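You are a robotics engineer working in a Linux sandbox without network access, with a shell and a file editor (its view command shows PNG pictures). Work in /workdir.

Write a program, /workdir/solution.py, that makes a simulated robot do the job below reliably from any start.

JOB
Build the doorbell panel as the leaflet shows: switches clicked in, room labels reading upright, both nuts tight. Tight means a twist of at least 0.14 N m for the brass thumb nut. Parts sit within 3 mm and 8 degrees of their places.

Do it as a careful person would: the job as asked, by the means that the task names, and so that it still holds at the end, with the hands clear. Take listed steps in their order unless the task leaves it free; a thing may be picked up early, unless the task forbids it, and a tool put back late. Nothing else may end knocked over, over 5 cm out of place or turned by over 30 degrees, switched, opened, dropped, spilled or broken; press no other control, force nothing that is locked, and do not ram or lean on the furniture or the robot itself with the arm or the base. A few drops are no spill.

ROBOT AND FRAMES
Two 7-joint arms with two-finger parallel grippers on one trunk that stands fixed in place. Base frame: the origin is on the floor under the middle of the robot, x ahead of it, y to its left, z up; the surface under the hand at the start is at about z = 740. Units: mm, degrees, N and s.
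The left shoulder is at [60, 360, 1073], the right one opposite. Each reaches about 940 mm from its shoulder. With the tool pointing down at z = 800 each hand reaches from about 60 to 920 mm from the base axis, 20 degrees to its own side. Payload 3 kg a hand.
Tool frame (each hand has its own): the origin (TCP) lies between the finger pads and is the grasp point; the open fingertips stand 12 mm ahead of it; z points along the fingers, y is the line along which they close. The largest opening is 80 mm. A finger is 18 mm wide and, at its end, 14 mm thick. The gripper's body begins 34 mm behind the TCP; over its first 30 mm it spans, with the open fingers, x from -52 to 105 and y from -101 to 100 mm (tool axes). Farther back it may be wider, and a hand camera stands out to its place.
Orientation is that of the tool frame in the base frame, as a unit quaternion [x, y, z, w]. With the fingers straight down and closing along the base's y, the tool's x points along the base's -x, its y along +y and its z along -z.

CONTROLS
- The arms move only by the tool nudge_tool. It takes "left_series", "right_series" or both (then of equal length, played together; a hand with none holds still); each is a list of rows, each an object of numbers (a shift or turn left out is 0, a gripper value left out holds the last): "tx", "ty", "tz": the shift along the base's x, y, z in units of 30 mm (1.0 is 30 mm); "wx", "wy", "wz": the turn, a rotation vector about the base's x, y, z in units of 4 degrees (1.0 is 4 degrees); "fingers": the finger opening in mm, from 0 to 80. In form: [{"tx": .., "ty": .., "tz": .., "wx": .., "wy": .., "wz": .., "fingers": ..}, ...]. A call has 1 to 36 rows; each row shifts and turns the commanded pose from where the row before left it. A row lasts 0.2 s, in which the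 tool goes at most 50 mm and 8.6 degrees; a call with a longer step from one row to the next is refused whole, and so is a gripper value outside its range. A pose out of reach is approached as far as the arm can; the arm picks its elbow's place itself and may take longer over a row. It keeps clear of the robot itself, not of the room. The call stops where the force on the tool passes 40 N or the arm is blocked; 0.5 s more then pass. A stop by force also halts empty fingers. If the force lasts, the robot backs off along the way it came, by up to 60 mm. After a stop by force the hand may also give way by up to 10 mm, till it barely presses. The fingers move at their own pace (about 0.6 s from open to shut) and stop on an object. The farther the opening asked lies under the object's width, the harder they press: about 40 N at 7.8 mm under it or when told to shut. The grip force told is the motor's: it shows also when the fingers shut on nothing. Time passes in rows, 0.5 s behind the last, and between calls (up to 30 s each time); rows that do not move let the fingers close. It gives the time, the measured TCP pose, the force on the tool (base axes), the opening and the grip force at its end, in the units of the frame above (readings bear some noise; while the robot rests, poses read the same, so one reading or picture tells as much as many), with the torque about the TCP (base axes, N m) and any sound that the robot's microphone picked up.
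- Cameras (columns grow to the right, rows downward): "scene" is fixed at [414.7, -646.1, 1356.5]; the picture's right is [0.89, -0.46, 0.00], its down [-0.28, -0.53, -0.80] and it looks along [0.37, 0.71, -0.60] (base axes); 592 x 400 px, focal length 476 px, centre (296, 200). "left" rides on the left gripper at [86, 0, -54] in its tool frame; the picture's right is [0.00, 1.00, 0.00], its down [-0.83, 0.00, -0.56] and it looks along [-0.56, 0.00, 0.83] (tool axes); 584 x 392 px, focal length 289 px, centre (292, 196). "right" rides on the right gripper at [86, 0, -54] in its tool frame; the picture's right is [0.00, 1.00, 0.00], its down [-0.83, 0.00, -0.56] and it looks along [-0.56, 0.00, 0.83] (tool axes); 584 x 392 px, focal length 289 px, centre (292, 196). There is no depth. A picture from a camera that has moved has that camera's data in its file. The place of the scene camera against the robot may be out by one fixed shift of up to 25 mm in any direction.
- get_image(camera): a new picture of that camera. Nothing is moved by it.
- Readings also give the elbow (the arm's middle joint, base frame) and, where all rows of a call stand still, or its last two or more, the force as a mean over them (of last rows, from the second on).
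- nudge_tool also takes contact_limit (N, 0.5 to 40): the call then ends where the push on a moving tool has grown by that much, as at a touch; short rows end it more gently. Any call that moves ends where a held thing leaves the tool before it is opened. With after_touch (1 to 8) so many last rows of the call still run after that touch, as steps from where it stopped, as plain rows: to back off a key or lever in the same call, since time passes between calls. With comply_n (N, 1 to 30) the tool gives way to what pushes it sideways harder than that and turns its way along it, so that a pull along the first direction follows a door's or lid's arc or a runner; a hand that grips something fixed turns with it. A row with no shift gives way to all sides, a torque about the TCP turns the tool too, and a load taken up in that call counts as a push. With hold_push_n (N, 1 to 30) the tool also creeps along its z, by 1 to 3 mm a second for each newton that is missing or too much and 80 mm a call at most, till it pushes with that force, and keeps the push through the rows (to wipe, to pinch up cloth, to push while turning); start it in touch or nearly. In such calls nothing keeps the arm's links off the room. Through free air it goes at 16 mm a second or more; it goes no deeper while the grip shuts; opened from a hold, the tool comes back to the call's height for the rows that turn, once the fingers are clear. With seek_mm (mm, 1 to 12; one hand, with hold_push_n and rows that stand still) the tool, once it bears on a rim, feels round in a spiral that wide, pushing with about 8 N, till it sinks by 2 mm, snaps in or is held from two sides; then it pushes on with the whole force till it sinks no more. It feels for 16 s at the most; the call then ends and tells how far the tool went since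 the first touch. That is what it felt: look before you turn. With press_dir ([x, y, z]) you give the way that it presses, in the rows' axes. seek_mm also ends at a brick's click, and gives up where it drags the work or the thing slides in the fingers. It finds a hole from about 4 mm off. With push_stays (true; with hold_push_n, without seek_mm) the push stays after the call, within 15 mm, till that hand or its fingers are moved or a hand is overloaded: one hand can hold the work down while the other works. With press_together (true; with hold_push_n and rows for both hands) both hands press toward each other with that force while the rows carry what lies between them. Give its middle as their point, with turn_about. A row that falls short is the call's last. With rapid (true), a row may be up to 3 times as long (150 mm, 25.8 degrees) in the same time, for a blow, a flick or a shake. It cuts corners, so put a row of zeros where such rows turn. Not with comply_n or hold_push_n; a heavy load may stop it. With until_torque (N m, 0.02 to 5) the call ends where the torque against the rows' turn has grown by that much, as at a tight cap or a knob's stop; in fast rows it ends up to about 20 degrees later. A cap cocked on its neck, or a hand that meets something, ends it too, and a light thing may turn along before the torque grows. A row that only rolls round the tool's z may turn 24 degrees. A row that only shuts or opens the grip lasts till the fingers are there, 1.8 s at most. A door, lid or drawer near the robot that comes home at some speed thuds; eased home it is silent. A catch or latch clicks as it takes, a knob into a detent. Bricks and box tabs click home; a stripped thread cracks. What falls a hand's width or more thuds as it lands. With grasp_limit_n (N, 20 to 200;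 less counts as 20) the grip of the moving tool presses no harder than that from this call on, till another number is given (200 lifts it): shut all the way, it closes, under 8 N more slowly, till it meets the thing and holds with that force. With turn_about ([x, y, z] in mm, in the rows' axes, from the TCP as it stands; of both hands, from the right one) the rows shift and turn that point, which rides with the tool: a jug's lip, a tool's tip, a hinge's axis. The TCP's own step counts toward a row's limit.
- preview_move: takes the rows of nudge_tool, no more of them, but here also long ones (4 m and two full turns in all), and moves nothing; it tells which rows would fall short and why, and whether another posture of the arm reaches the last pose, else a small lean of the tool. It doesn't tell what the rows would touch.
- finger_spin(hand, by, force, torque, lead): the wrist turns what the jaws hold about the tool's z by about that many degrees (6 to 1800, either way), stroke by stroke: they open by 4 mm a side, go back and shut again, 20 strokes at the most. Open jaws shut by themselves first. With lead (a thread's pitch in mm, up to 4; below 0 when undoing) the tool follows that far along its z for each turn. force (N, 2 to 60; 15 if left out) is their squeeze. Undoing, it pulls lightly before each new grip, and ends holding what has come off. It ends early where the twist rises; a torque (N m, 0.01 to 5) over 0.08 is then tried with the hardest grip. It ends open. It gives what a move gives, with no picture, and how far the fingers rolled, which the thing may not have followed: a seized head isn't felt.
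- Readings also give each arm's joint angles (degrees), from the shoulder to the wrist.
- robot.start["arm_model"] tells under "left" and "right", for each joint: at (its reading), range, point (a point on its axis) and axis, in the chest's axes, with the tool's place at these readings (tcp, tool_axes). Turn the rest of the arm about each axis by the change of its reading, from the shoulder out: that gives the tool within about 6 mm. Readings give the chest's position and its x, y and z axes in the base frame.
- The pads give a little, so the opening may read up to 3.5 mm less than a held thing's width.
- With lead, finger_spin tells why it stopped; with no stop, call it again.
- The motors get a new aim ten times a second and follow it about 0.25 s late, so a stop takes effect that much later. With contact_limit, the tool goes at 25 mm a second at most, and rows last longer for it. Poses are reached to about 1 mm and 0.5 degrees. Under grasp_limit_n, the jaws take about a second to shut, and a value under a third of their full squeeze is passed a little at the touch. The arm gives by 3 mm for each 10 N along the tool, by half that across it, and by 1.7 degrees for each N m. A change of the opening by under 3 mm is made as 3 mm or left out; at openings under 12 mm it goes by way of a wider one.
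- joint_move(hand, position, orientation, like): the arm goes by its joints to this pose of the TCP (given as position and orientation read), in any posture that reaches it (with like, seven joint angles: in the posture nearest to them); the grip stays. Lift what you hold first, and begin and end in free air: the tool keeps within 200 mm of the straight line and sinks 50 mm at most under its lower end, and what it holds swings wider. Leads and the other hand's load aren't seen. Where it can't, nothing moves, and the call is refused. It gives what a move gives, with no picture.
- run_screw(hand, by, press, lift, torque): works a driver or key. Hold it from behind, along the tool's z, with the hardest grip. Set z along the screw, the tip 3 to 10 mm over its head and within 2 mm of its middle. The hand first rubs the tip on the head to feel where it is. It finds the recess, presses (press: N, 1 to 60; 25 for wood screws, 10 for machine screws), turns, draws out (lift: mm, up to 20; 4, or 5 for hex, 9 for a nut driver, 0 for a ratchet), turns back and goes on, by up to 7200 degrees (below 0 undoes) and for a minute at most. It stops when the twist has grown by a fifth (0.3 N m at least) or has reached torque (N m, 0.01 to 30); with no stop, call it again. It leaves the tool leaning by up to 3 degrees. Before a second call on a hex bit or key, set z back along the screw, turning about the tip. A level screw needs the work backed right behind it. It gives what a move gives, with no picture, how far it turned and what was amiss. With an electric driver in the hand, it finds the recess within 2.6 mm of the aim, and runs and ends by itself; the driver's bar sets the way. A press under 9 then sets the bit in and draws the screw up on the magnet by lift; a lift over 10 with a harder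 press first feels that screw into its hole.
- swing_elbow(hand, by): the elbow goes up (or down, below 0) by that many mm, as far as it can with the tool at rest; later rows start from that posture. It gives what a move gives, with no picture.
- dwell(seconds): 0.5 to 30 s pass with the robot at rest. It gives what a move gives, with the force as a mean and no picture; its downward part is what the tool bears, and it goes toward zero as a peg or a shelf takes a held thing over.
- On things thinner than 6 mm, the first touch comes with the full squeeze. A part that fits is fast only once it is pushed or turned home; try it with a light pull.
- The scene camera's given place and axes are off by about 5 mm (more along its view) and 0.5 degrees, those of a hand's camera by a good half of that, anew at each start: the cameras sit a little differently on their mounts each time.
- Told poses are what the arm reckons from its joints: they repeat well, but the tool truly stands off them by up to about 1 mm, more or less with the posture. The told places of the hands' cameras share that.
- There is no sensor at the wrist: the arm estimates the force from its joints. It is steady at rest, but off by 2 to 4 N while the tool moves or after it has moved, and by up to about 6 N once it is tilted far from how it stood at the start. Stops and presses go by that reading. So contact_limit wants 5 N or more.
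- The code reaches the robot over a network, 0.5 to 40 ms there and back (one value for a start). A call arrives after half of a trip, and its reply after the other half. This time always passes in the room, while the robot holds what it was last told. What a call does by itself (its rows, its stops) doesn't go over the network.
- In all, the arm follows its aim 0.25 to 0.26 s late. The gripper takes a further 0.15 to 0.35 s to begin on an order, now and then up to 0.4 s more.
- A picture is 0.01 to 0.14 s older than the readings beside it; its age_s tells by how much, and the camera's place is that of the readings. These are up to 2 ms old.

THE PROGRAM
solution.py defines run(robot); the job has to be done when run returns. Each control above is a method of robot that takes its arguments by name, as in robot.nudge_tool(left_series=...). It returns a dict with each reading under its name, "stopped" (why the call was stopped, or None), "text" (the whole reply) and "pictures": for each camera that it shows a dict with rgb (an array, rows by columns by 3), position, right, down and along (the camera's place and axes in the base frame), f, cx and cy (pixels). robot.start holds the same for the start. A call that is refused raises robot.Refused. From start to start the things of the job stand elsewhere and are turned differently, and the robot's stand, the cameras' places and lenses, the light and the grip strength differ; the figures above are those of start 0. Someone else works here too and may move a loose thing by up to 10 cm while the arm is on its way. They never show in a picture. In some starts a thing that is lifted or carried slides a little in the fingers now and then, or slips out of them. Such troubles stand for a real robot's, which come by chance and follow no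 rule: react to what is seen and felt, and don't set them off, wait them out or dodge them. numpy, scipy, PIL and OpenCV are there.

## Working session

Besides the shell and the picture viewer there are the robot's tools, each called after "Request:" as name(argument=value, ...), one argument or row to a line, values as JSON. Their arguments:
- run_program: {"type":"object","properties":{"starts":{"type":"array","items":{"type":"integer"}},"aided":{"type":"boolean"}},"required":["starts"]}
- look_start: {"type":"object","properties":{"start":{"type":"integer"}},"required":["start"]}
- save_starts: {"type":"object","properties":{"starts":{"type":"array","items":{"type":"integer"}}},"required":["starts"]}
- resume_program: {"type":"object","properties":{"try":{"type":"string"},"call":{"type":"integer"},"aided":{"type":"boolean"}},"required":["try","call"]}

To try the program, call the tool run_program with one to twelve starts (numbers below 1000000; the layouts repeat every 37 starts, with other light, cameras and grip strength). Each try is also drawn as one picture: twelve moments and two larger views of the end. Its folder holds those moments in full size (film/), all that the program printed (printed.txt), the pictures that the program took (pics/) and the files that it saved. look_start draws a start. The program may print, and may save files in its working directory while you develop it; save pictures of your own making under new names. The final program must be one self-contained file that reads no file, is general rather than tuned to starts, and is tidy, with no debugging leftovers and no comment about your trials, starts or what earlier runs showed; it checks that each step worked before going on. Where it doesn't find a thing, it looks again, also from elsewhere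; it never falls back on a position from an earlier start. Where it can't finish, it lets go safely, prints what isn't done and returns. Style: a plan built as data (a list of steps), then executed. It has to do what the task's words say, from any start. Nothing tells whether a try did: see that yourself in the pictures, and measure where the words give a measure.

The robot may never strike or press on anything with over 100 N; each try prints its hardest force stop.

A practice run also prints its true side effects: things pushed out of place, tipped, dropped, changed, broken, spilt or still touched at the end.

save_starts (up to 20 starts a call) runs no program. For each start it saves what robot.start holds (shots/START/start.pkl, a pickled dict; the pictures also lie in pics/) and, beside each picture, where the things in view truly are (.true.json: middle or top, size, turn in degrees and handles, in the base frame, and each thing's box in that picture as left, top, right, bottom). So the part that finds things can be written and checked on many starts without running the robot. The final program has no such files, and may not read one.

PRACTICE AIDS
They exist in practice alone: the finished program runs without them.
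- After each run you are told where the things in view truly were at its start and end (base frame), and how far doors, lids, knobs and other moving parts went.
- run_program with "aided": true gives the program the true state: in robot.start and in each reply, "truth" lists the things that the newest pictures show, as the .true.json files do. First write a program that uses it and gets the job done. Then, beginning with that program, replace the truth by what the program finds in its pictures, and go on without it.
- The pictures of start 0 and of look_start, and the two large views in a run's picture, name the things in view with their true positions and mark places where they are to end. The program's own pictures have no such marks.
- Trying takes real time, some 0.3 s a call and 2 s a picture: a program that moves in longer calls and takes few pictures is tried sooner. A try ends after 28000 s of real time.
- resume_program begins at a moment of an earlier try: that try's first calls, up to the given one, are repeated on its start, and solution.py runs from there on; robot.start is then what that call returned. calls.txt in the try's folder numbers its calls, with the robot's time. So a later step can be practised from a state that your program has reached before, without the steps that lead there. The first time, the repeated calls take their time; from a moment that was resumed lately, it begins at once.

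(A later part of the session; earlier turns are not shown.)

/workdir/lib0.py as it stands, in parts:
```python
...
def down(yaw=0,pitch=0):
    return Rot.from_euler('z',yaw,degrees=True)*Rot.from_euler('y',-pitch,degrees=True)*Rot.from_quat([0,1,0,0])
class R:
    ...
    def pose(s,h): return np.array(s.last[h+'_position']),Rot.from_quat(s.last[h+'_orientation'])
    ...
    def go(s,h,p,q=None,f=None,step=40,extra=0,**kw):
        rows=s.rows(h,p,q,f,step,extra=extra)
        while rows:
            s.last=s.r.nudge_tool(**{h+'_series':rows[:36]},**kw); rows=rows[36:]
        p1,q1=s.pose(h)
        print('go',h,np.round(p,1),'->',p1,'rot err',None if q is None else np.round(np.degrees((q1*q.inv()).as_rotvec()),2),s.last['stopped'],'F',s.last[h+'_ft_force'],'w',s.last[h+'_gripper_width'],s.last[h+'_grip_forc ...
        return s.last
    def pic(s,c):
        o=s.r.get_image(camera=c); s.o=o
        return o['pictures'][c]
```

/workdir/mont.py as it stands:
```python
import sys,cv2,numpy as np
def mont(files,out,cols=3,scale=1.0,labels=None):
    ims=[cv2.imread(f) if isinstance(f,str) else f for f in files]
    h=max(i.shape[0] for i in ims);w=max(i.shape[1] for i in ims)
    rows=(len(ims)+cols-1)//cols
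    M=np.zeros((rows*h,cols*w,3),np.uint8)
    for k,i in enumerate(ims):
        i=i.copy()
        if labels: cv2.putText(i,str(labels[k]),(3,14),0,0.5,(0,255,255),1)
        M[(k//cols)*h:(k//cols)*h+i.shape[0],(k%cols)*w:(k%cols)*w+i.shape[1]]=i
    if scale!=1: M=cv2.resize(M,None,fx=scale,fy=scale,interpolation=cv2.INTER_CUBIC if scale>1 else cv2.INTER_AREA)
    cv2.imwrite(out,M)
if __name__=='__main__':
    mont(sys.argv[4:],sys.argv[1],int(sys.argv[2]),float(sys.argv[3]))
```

View /workdir/v/a.png

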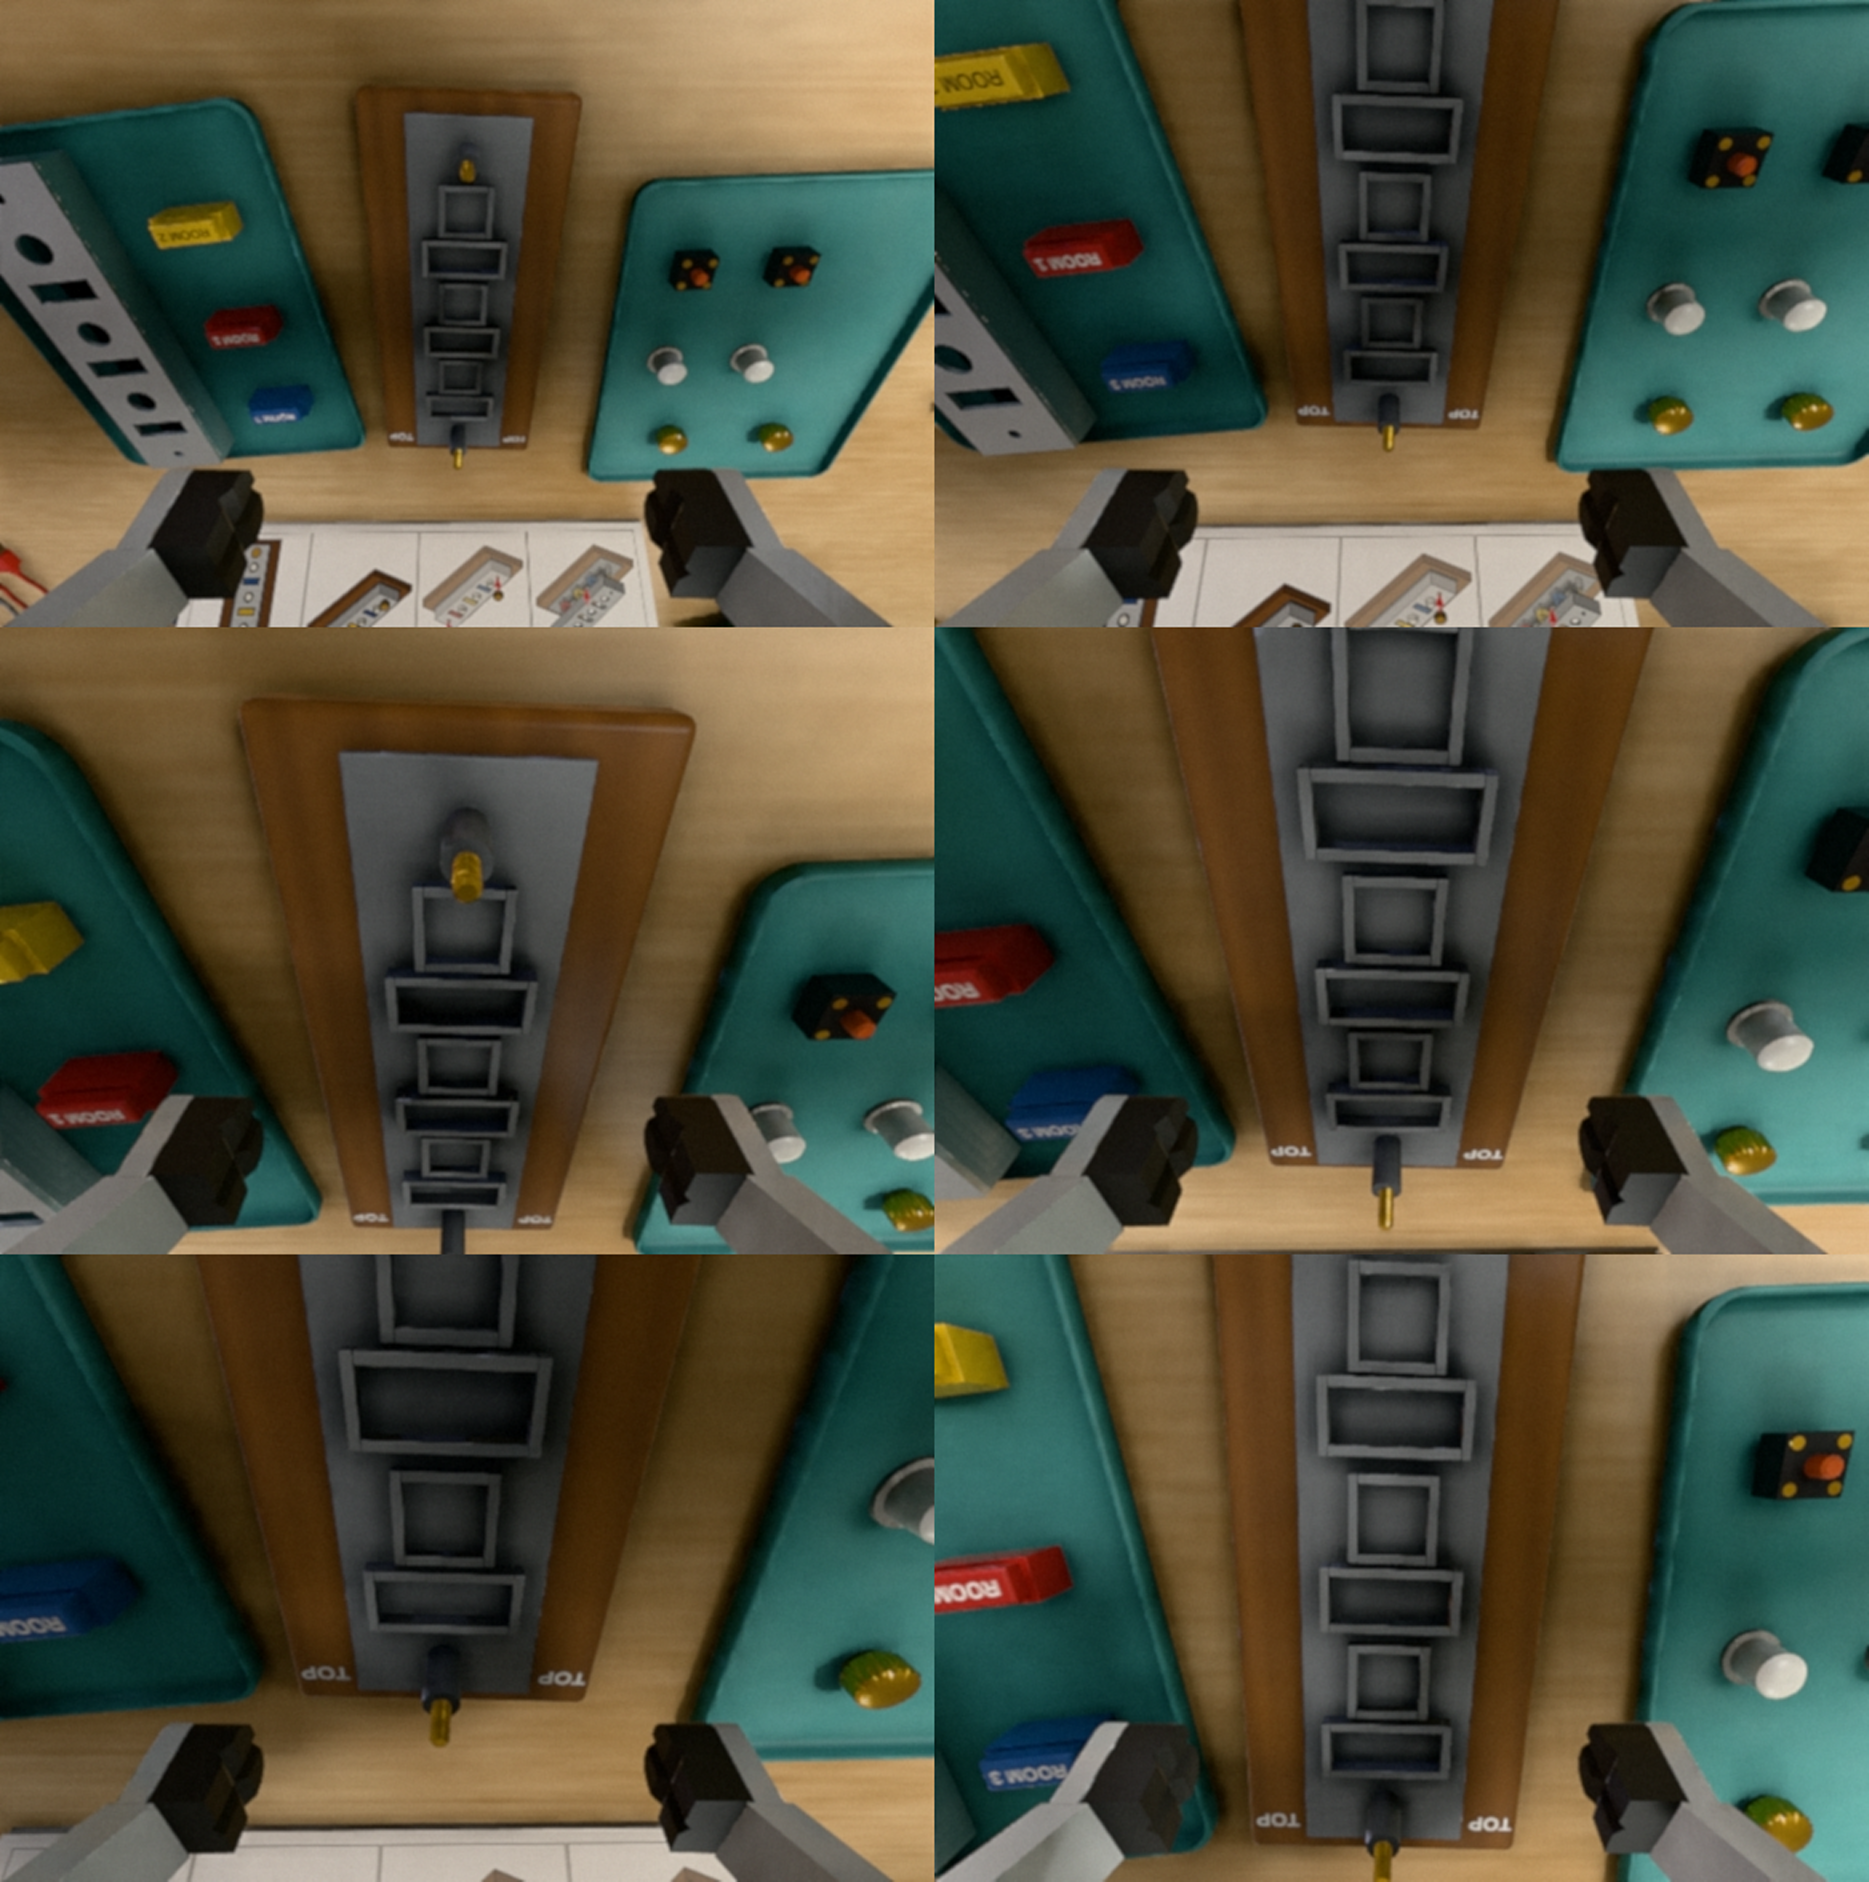

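View /workdir/v/b.png

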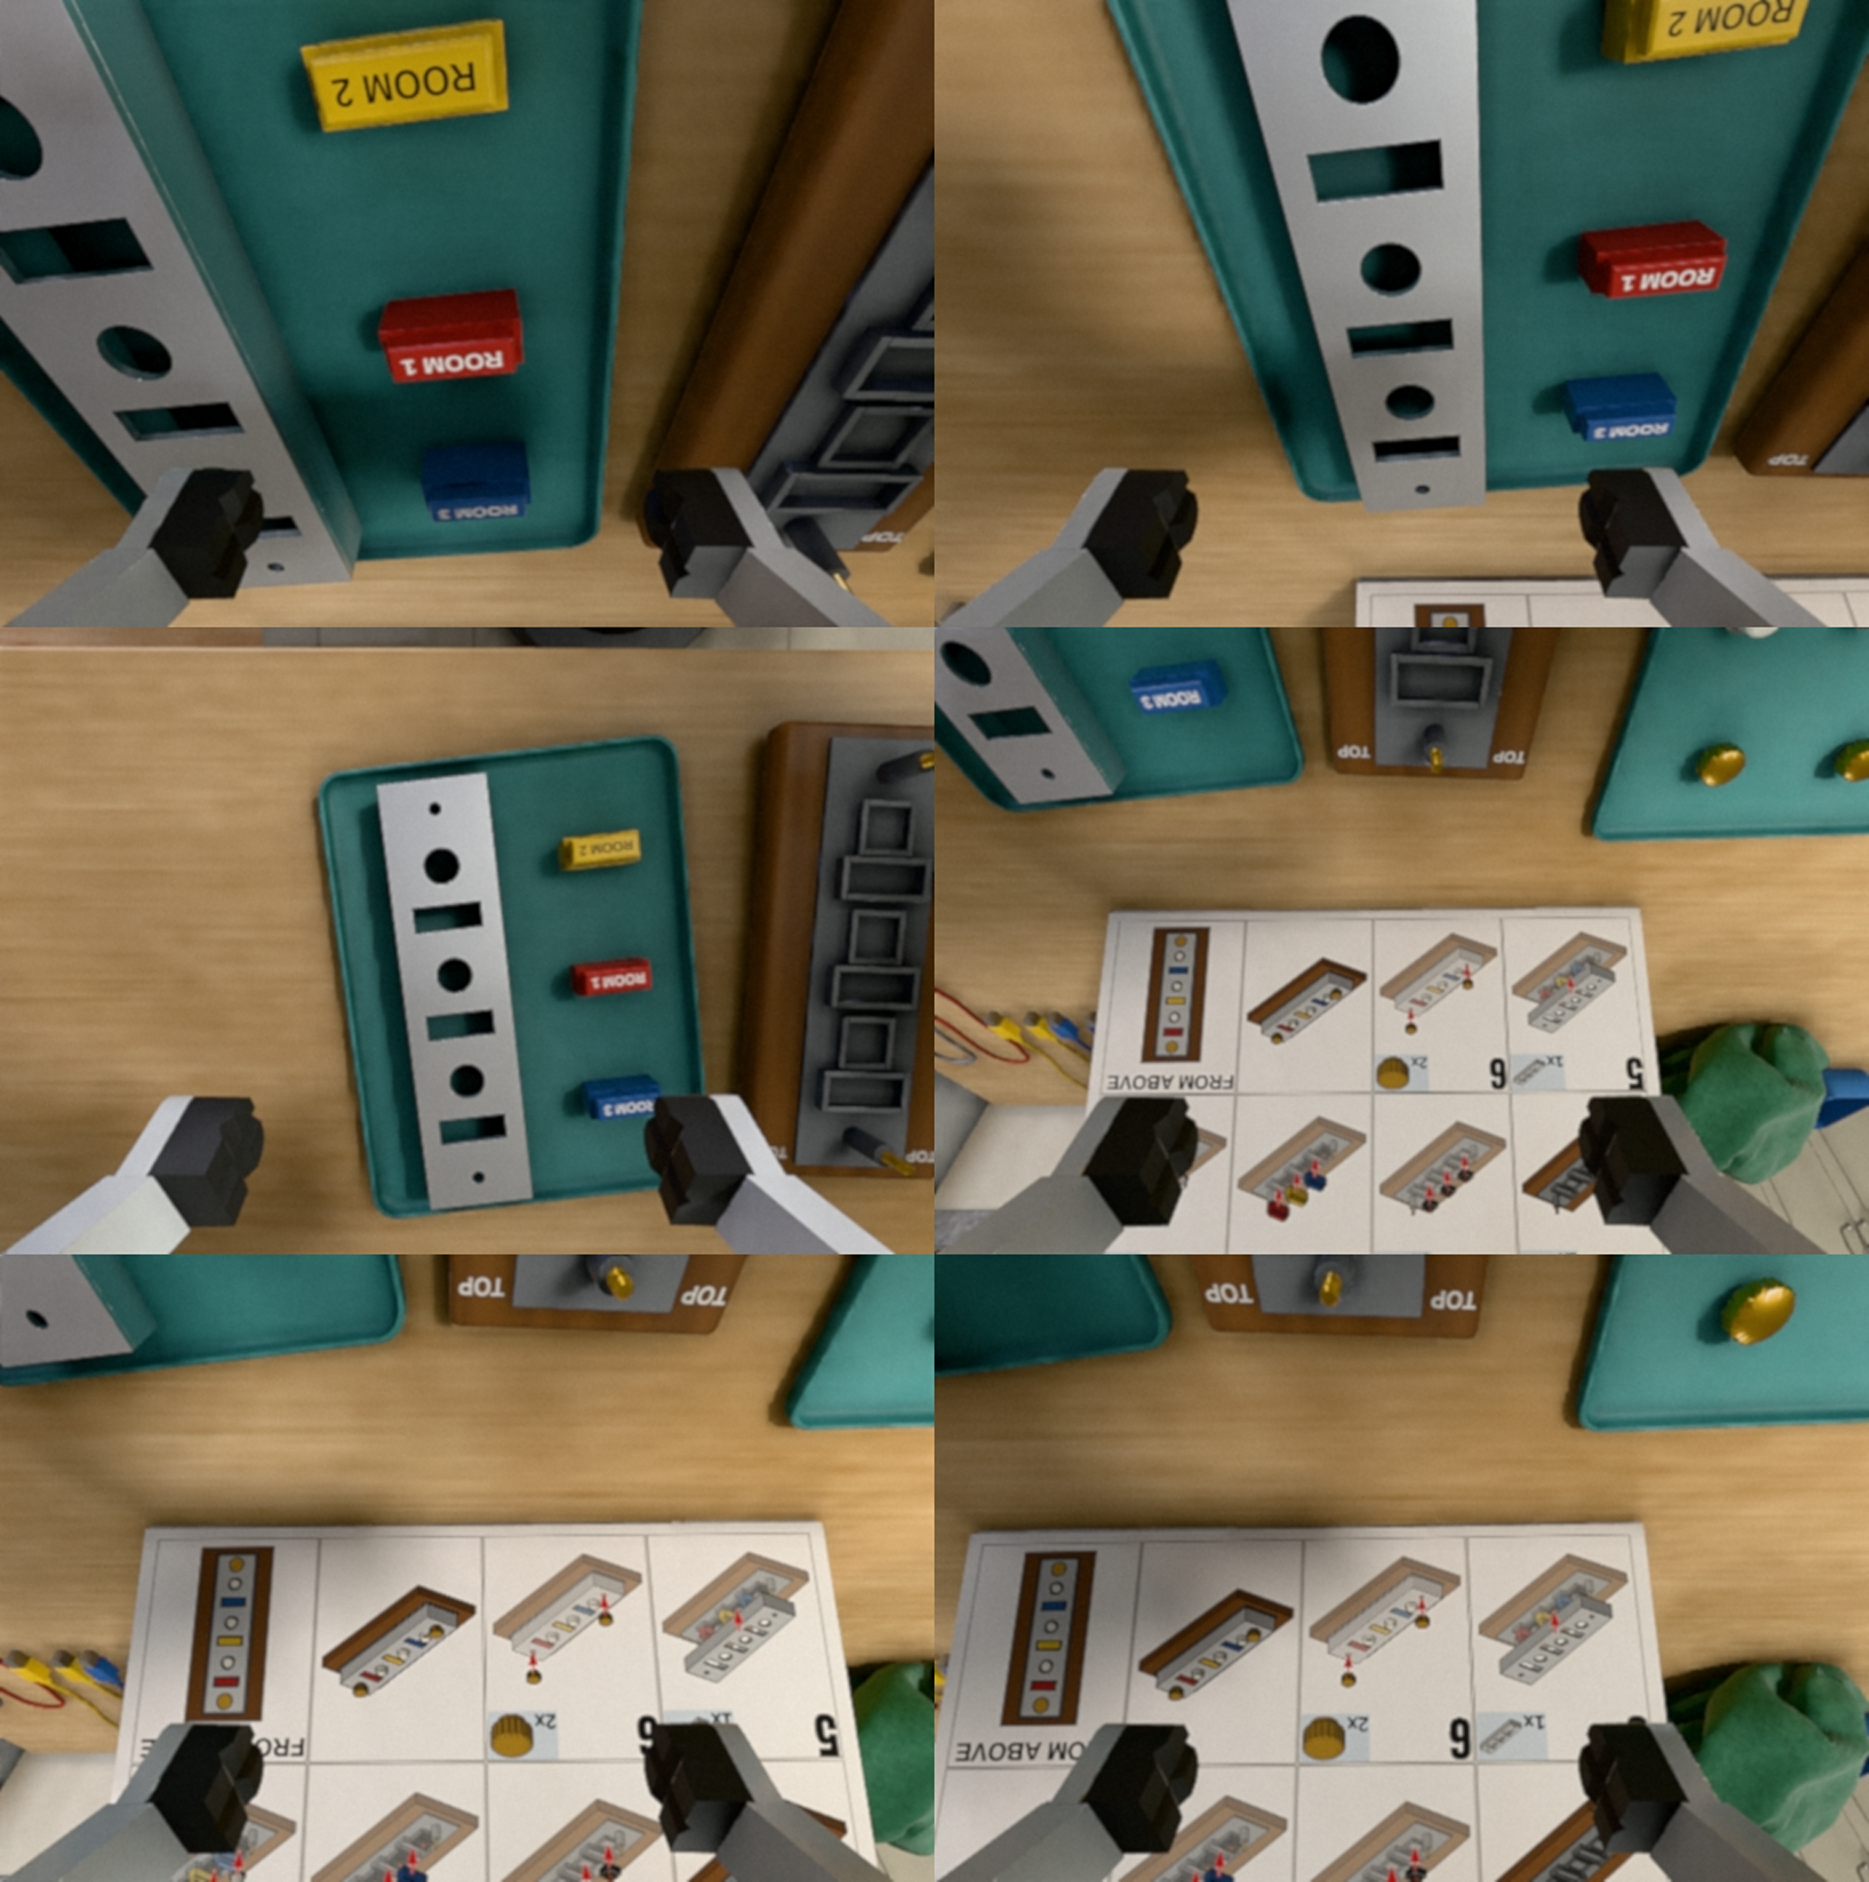

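View /workdir/v/c.png

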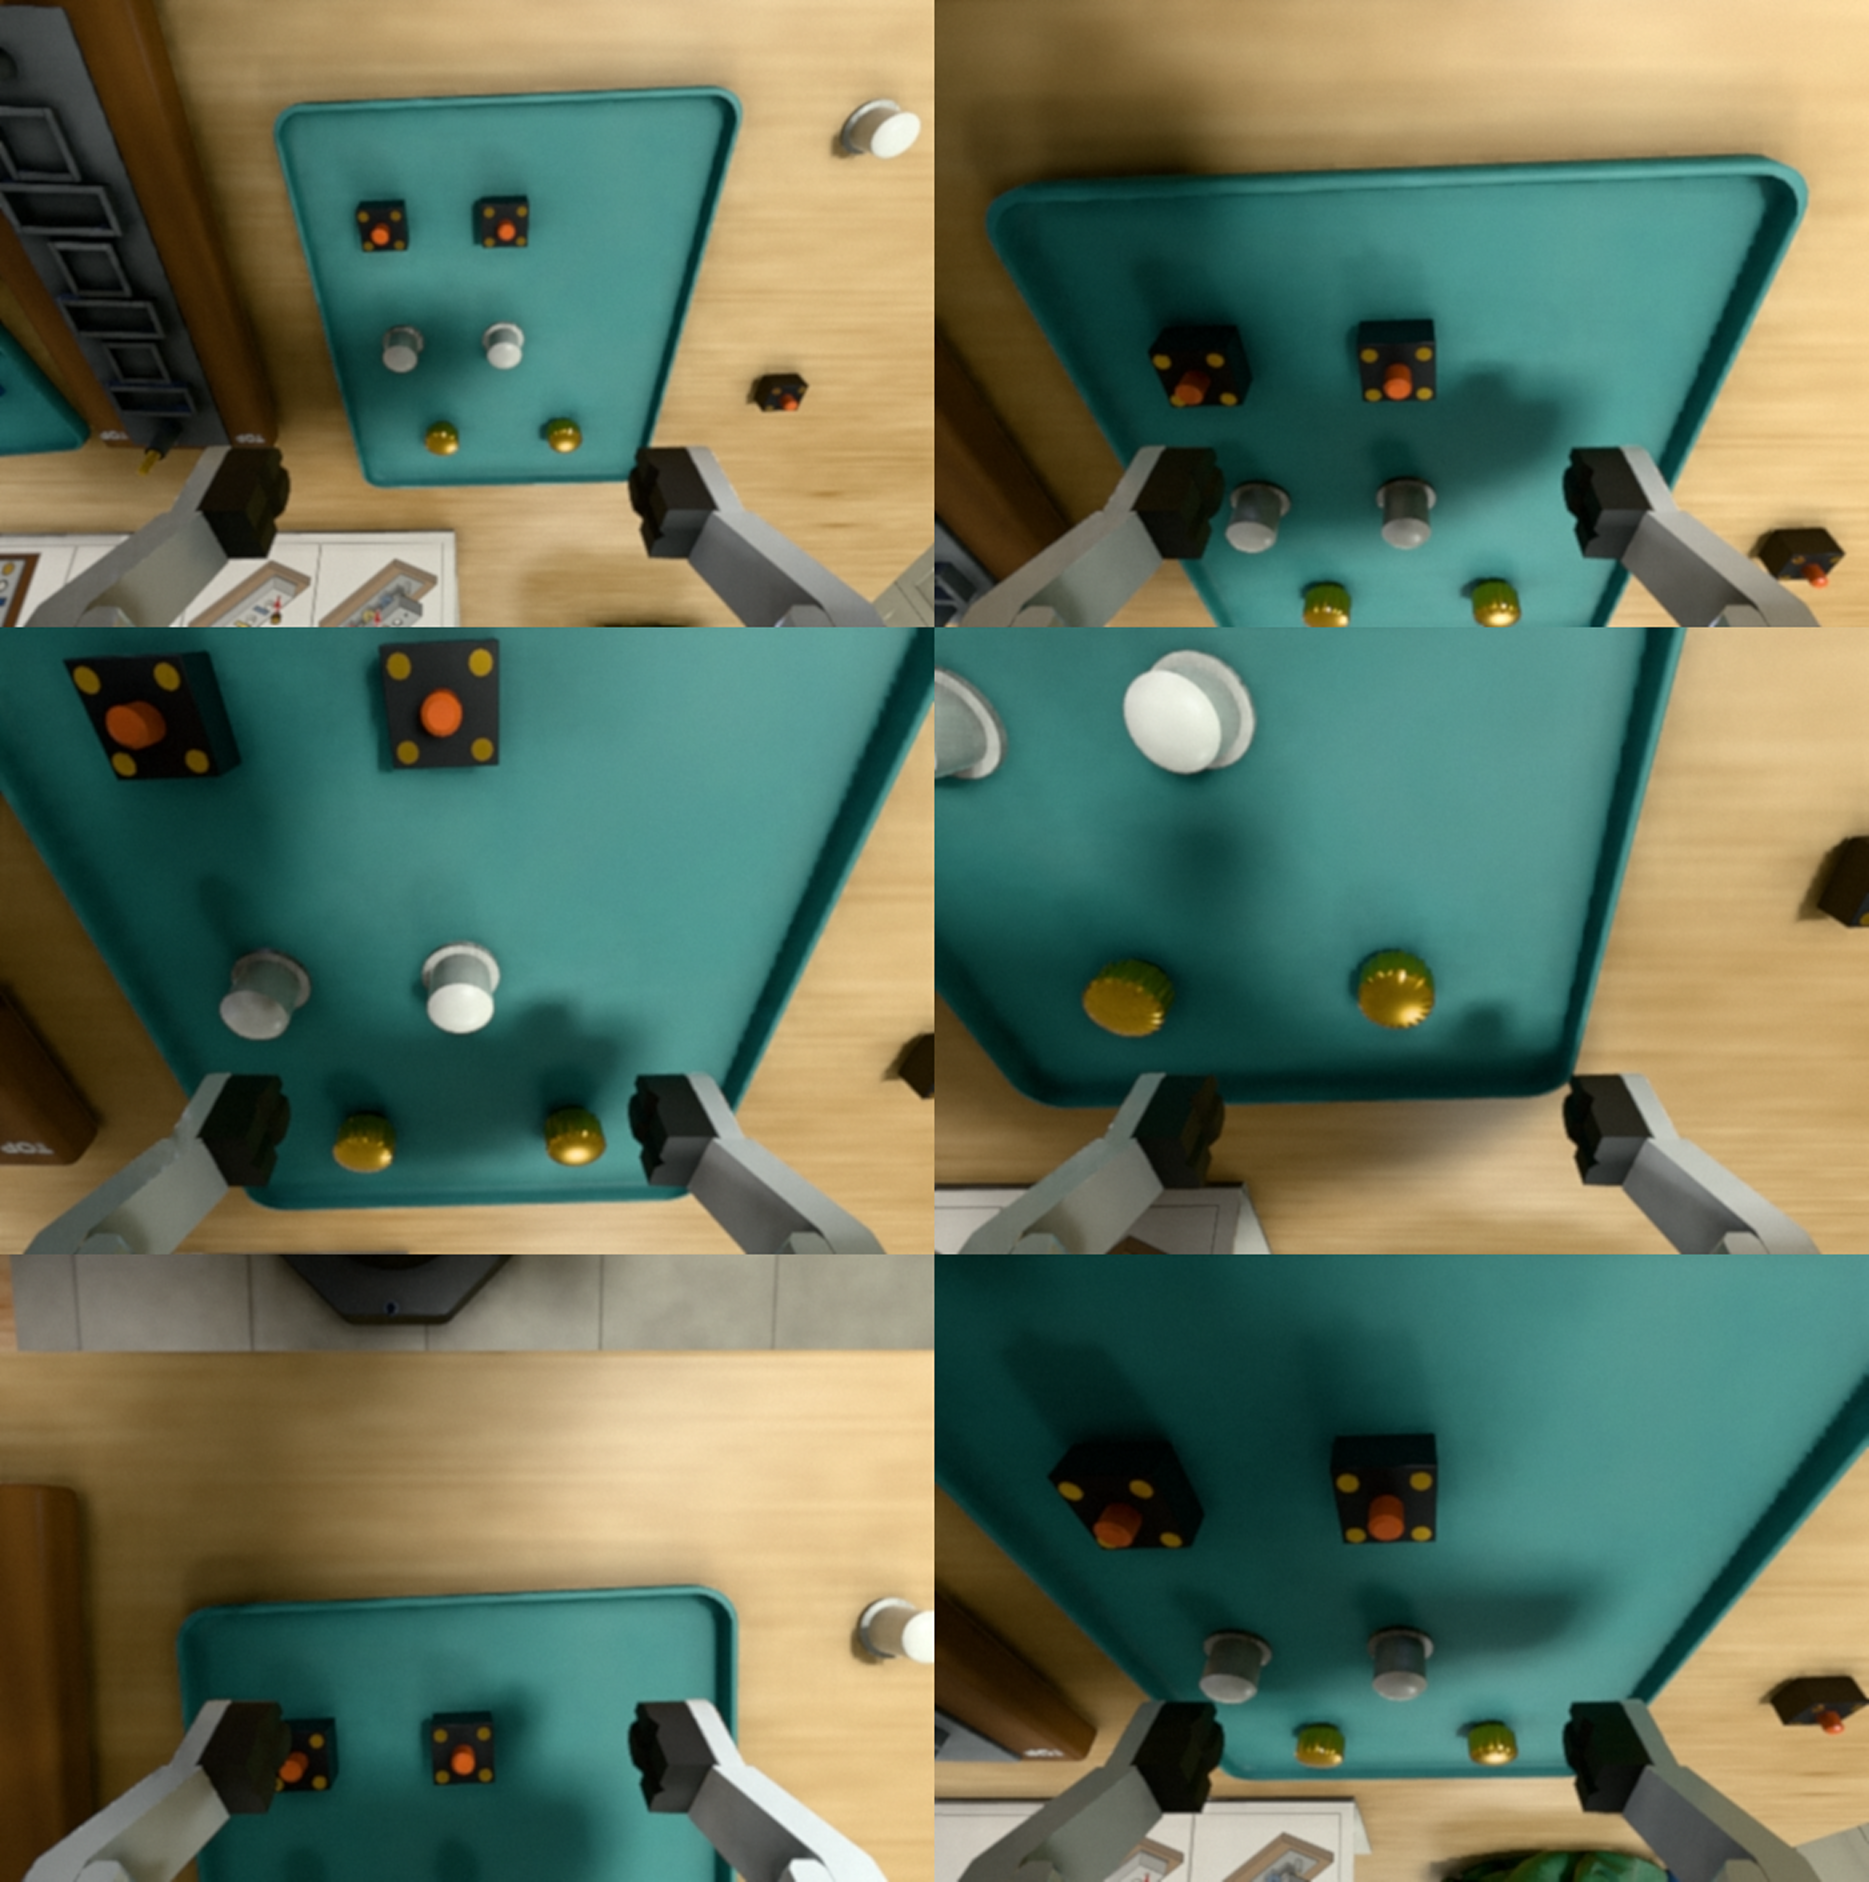

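```bash
cd /workdir; cat > dev.py <<'E'
import json,pickle,numpy as np,cv2,glob,os
from mont import mont
def loadpic(path):
    path=path[:-4] if path.endswith('.png') else path
    d=json.load(open(path+'.json'))
    for k in('position','right','down','along'): d[k]=np.array(d[k],float)
    d['rgb']=cv2.imread(path+'.png')[:,:,::-1].copy()
    return d
def proj(c,P):
    d=np.asarray(P,float)-c['position']
    z=d@c['along']
    return np.stack([c['cx']+c['f']*(d@c['right'])/z,c['cy']+c['f']*(d@c['down'])/z],-1)
def ortho(c,z,x0,x1,y0,y1,res=1.0):
    X,Y=np.meshgrid(np.arange(x1,x0,-res),np.arange(y1,y0,-res),indexing='ij')
    uv=proj(c,np.stack([X,Y,np.full_like(X,z)],-1)).astype(np.float32)-0.5
    return cv2.remap(c['rgb'],uv[...,0],uv[...,1],cv2.INTER_CUBIC)[:,:,::-1].copy()
def truth(s):
    th={}
    for c in ['scene','left','right']:
        for t in json.load(open(f'shots/{s}/pics/000_{c}.true.json'))['things']:
            th[(t['name'],tuple(t['centre']))]=t
    return list(th.values())
E
python3 - <<'E'
from dev import *
ims=[];L=[]
for s in [0,3,5,6,11,12,13,17,20,25,27,28,31,33,34,36]:
    a=ortho(loadpic(f'shots/{s}/pics/000_left'),740,450,1050,-560,560,2.5)
    b=ortho(loadpic(f'shots/{s}/pics/000_right'),740,450,1050,-560,560,2.5)
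    t=[t for t in truth(s) if t['name']=='bell back plate'][0]
    k=int((560-t['centre'][1]-60)/2.5)
    b[:,:k]=a[:,:k]
    for sy in(360,-360):
        cv2.circle(b,(int((560-sy)/2.5),int((1050-60)/2.5)),int(780/2.5),(0,0,255),1)
    for x in (500,550,600): cv2.line(b,(0,int((1050-x)/2.5)),(20,int((1050-x)/2.5)),(255,0,0),1)
    ims.append(b);L.append(s)
mont(ims,'v/a.png',4,1,L)
E
```

```text
(no output)
```

View /workdir/v/a.png

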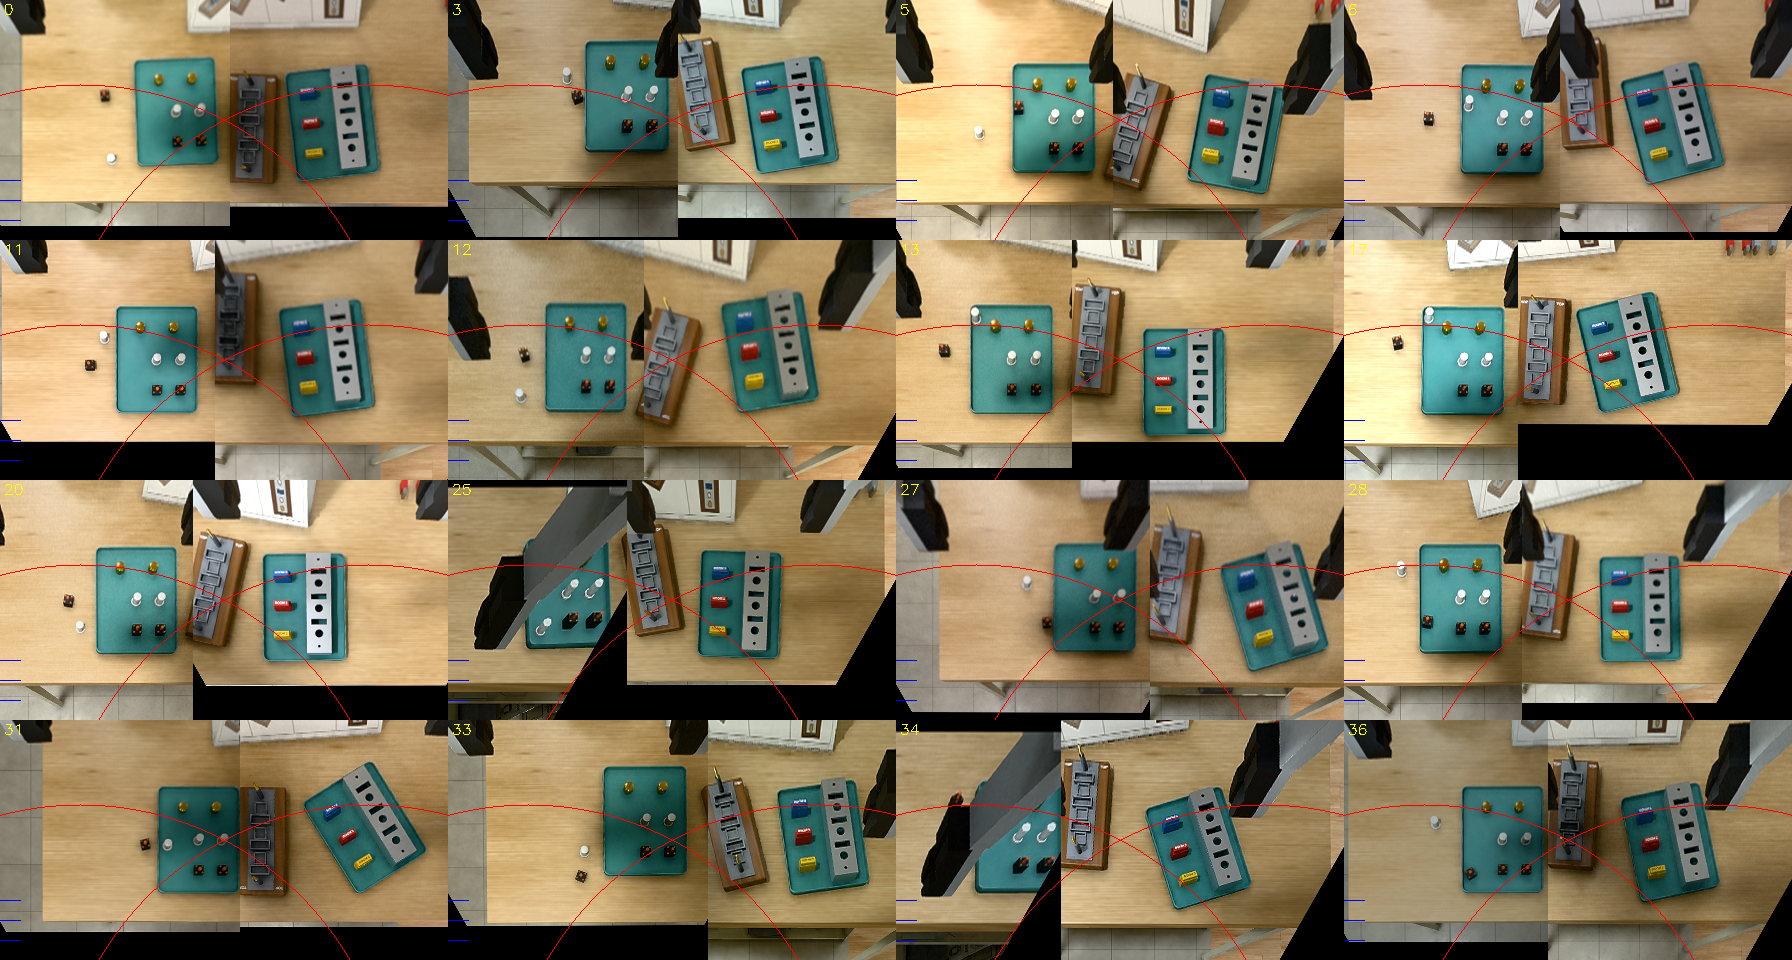

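```bash
cd /workdir; python3 - <<'E'
from dev import *
P='runs/005_start0/pics/'
ims=[]
for n in ['004','006','008','011','013','020']:
    c=loadpic(P+n+'_right')
    a=ortho(c,762,580,860,-140,-10,0.3)
    a=np.clip((a/255.)**0.6*255,0,255).astype(np.uint8)
    for x in range(580,861,10):
        r=int((860-x)/0.3); cv2.line(a,(0,r),(12 if x%50 else 30,r),(0,255,0),1)
        if x%50==0: cv2.putText(a,str(x),(30,r+4),0,0.4,(0,255,0))
    for y in range(-140,-9,10):
        k=int((-10-y)/0.3); cv2.line(a,(k,0),(k,12 if y%50 else 30),(0,255,0),1)
    ims.append(a)
mont(ims[:4],'v/a.png',4,1)
E
```

```text
(no output)
```

View /workdir/v/a.png

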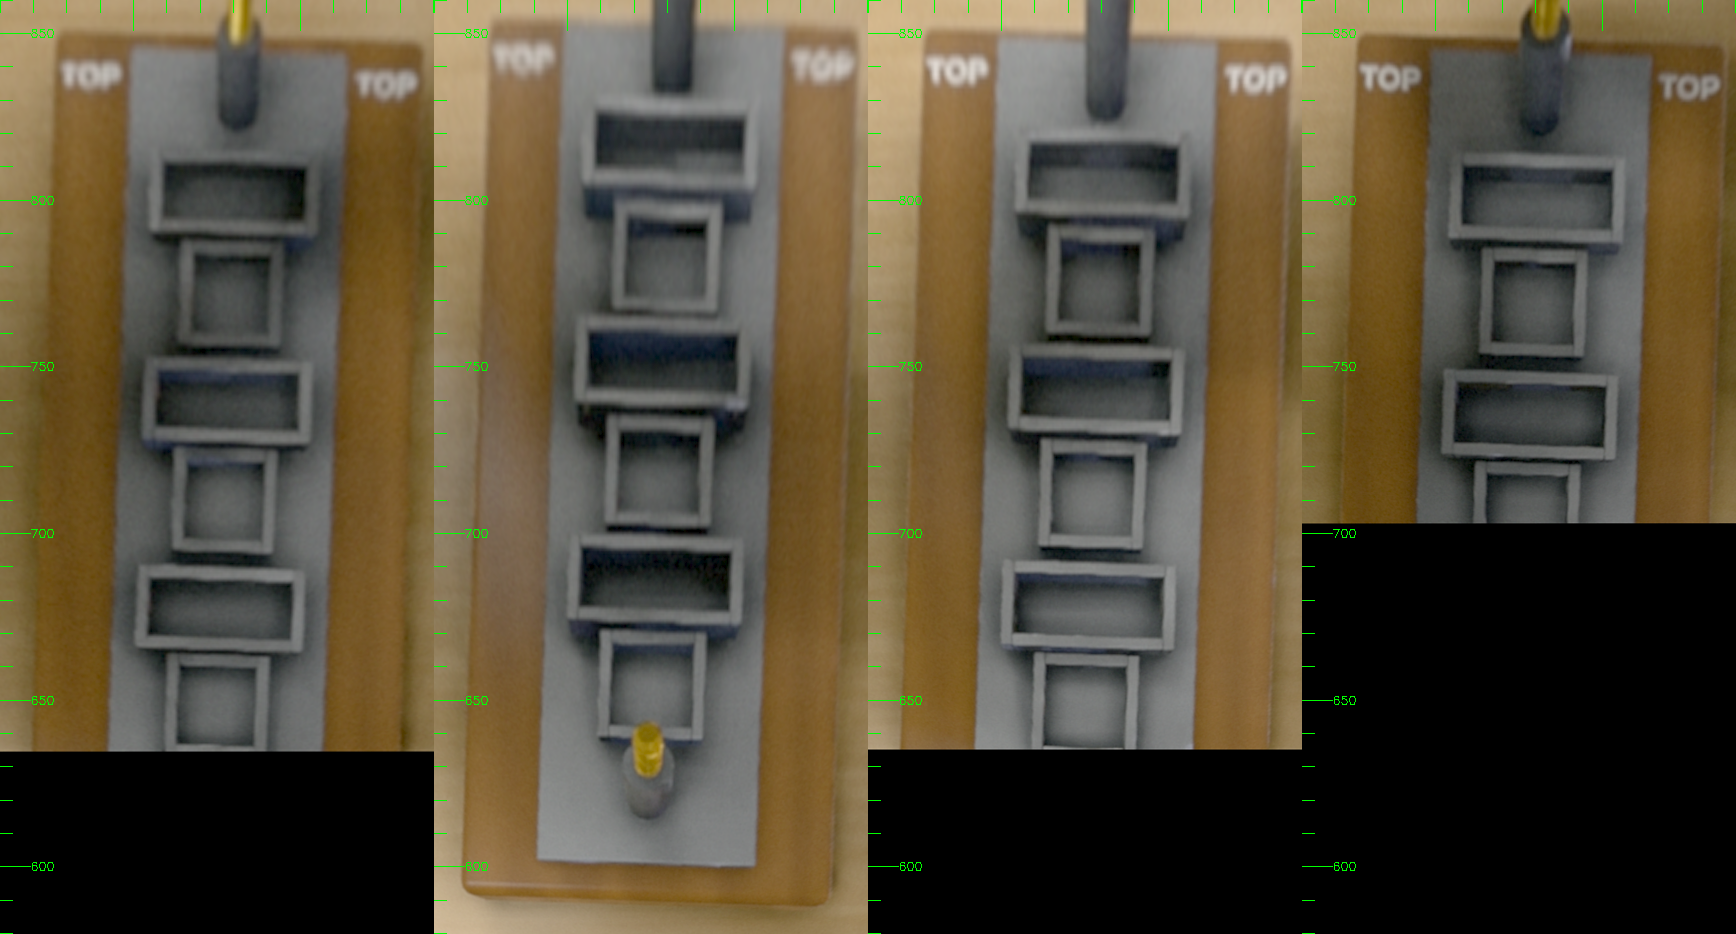

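```bash
cd /workdir; python3 - <<'E'
from dev import *
from scipy.spatial.transform import Rotation as Rot
for s in range(8):
    d=pickle.load(open(f'shots/{s}/start.pkl','rb'))
    for h in('left','right'):
        c=d['pictures'][h];R=Rot.from_quat(d[h+'_orientation']).as_matrix()
        print(s,h,np.round(R.T@(c['position']-d[h+'_position']),1),np.round(R.T@c['along'],4),np.round(R.T@c['right'],4),c['f'],c['cx'],c['cy'])
ims=[cv2.imread(f'shots/{s}/pics/000_{h}.png')[250:,60:530] for s in range(6) for h in('left','right')]
mont(ims,'v/a.png',2,1.5)
E
cat lib0.py > solution.py; cat >> solution.py <<'E'
def run(robot):
    r=R(robot)
    for h,c in (('right',[690,-75]),('left',[660,-40])):
        for f in (80,60,40,20,0,80):
            r.go(h,[640,-480 if h=='right' else 450,850],down(0),f=f,extra=5); r.pic(h)
        for z in (900,830):
            for yaw in (0,-80,90,180):
                r.go(h,c+[z],down(yaw),extra=2); r.pic(h)
        r.go(h,c+[830],down(180,25),extra=2); r.pic(h)
        r.go(h,c+[850],down(180,-15),extra=2); r.pic(h)
        r.go(h,c+[850],down(90,0),extra=2)
        r.go(h,c+[850],down(0,15),extra=2); r.pic(h)
        if h=='right':
            for p,yaw in (([731,-215,800],7),([731,-215,800],97),([731,-215,800],187),([741,-301,850],187),([741,-301,850],97),([741,-301,850],7),([680,-308,800],7),([800,-294,800],7)):
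                r.go(h,p,down(yaw),extra=2); r.pic(h)
        else:
            for p in ([689,122,790],[764,124,790],[820,167,790]):
                for yaw in (0,90,180,90): 
                    r.go(h,p,down(yaw),extra=2); r.pic(h)
        r.go(h,[600,-400 if h=='right' else 400,950],down(0))
    # drag test
    h='right'; a=np.radians(-2); ax=np.array([np.cos(a),np.sin(a)])
    p=np.array([721,-75])+ax*(-46)
    r.go(h,list(p)+[830],down(-2),f=70,extra=2)
    r.go(h,list(p)+[774],down(-2),extra=2,contact_limit=8); r.pic(h)
    o=robot.nudge_tool(right_series=[{'fingers':0}],grasp_limit_n=30); print(o['text']); r.last=o; r.pic(h)
    q=r.pose(h)[0]
    r.go(h,q-[40,0,0],None,step=8); print(r.last['text'])
    r.go(h,q-[80,0,0],None,step=8); print(r.last['text']); r.pic(h)
    r.go(h,q-[80,0,0],None,f=70,extra=5)
    r.go(h,q-[80,0,-150]); r.pic(h)
E
```

```text
0 left [ 85.7   1.  -54.4] [-5.643e-01 -3.000e-04  8.257e-01] [-2.e-04  1.e+00  2.e-04] 288.8 292.0 196.0
0 right [ 85.9   0.7 -54.5] [-5.639e-01 -5.000e-04  8.259e-01] [0.e+00 1.e+00 5.e-04] 288.8 292.0 196.0
1 left [ 85.4  -0.1 -54.4] [-5.644e-01 -2.000e-04  8.255e-01] [-1.e-04  1.e+00  0.e+00] 288.8 292.0 196.0
1 right [ 85.1  -0.1 -54.5] [-5.635e-01  2.000e-04  8.261e-01] [9.e-04 1.e+00 4.e-04] 288.8 292.0 196.0
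2 left [ 86.6  -0.8 -54.7] [-5.629e-01  2.000e-04  8.266e-01] [ 2.e-04  1.e+00 -1.e-04] 288.8 292.0 196.0
2 right [ 86.4  -0.9 -54.1] [-5.623e-01 -3.000e-04  8.270e-01] [-2.e-04  1.e+00  2.e-04] 288.8 292.0 196.0
3 left [ 85.6   0.7 -54.3] [-0.5614 -0.0026  0.8275] [-0.0022  1.      0.0016] 288.8 292.0 196.0
3 right [ 85.9   1.1 -53.9] [-0.5613 -0.0026  0.8275] [-0.002   1.      0.0018] 288.8 292.0 196.0
4 left [ 86.7   0.4 -54.8] [-0.5625  0.0013  0.8268] [-3.0e-04  1.0e+00 -1.8e-03] 288.8 292.0 196.0
4 right [ 86.8   0.3 -54.1] [-0.5628  0.0013  0.8266] [ 6.e-04  1.e+00 -1.e-03] 288.8 292.0 196.0
5 left [ 86.5   0.8 -54.6] [-0.564   0.0013  0.8258] [ 1.8e-03  1.0e+00 -4.0e-04] 288.8 292.0 196.0
5 right [ 86.7   0.8 -54.2] [-5.635e-01  7.000e-04  8.261e-01] [ 1.1e-03  1.0e+00 -1.0e-04] 288.8 292.0 196.0
6 left [ 85.3   0.3 -54.4] [-0.5621 -0.0013  0.8271] [-1.6e-03  1.0e+00  5.0e-04] 288.8 292.0 196.0
6 right [ 85.4   0.2 -54.2] [-5.627e-01 -1.000e-04  8.267e-01] [-1.e-04  1.e+00  0.e+00] 288.8 292.0 196.0
7 left [ 85.4  -0.4 -54.8] [-5.634e-01 -6.000e-04  8.261e-01] [-5.e-04  1.e+00  3.e-04] 288.8 292.0 196.0
7 right [ 85.9  -0.3 -54.2] [-5.635e-01 -2.000e-04  8.261e-01] [4.e-04 1.e+00 5.e-04] 288.8 292.0 196.0
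```

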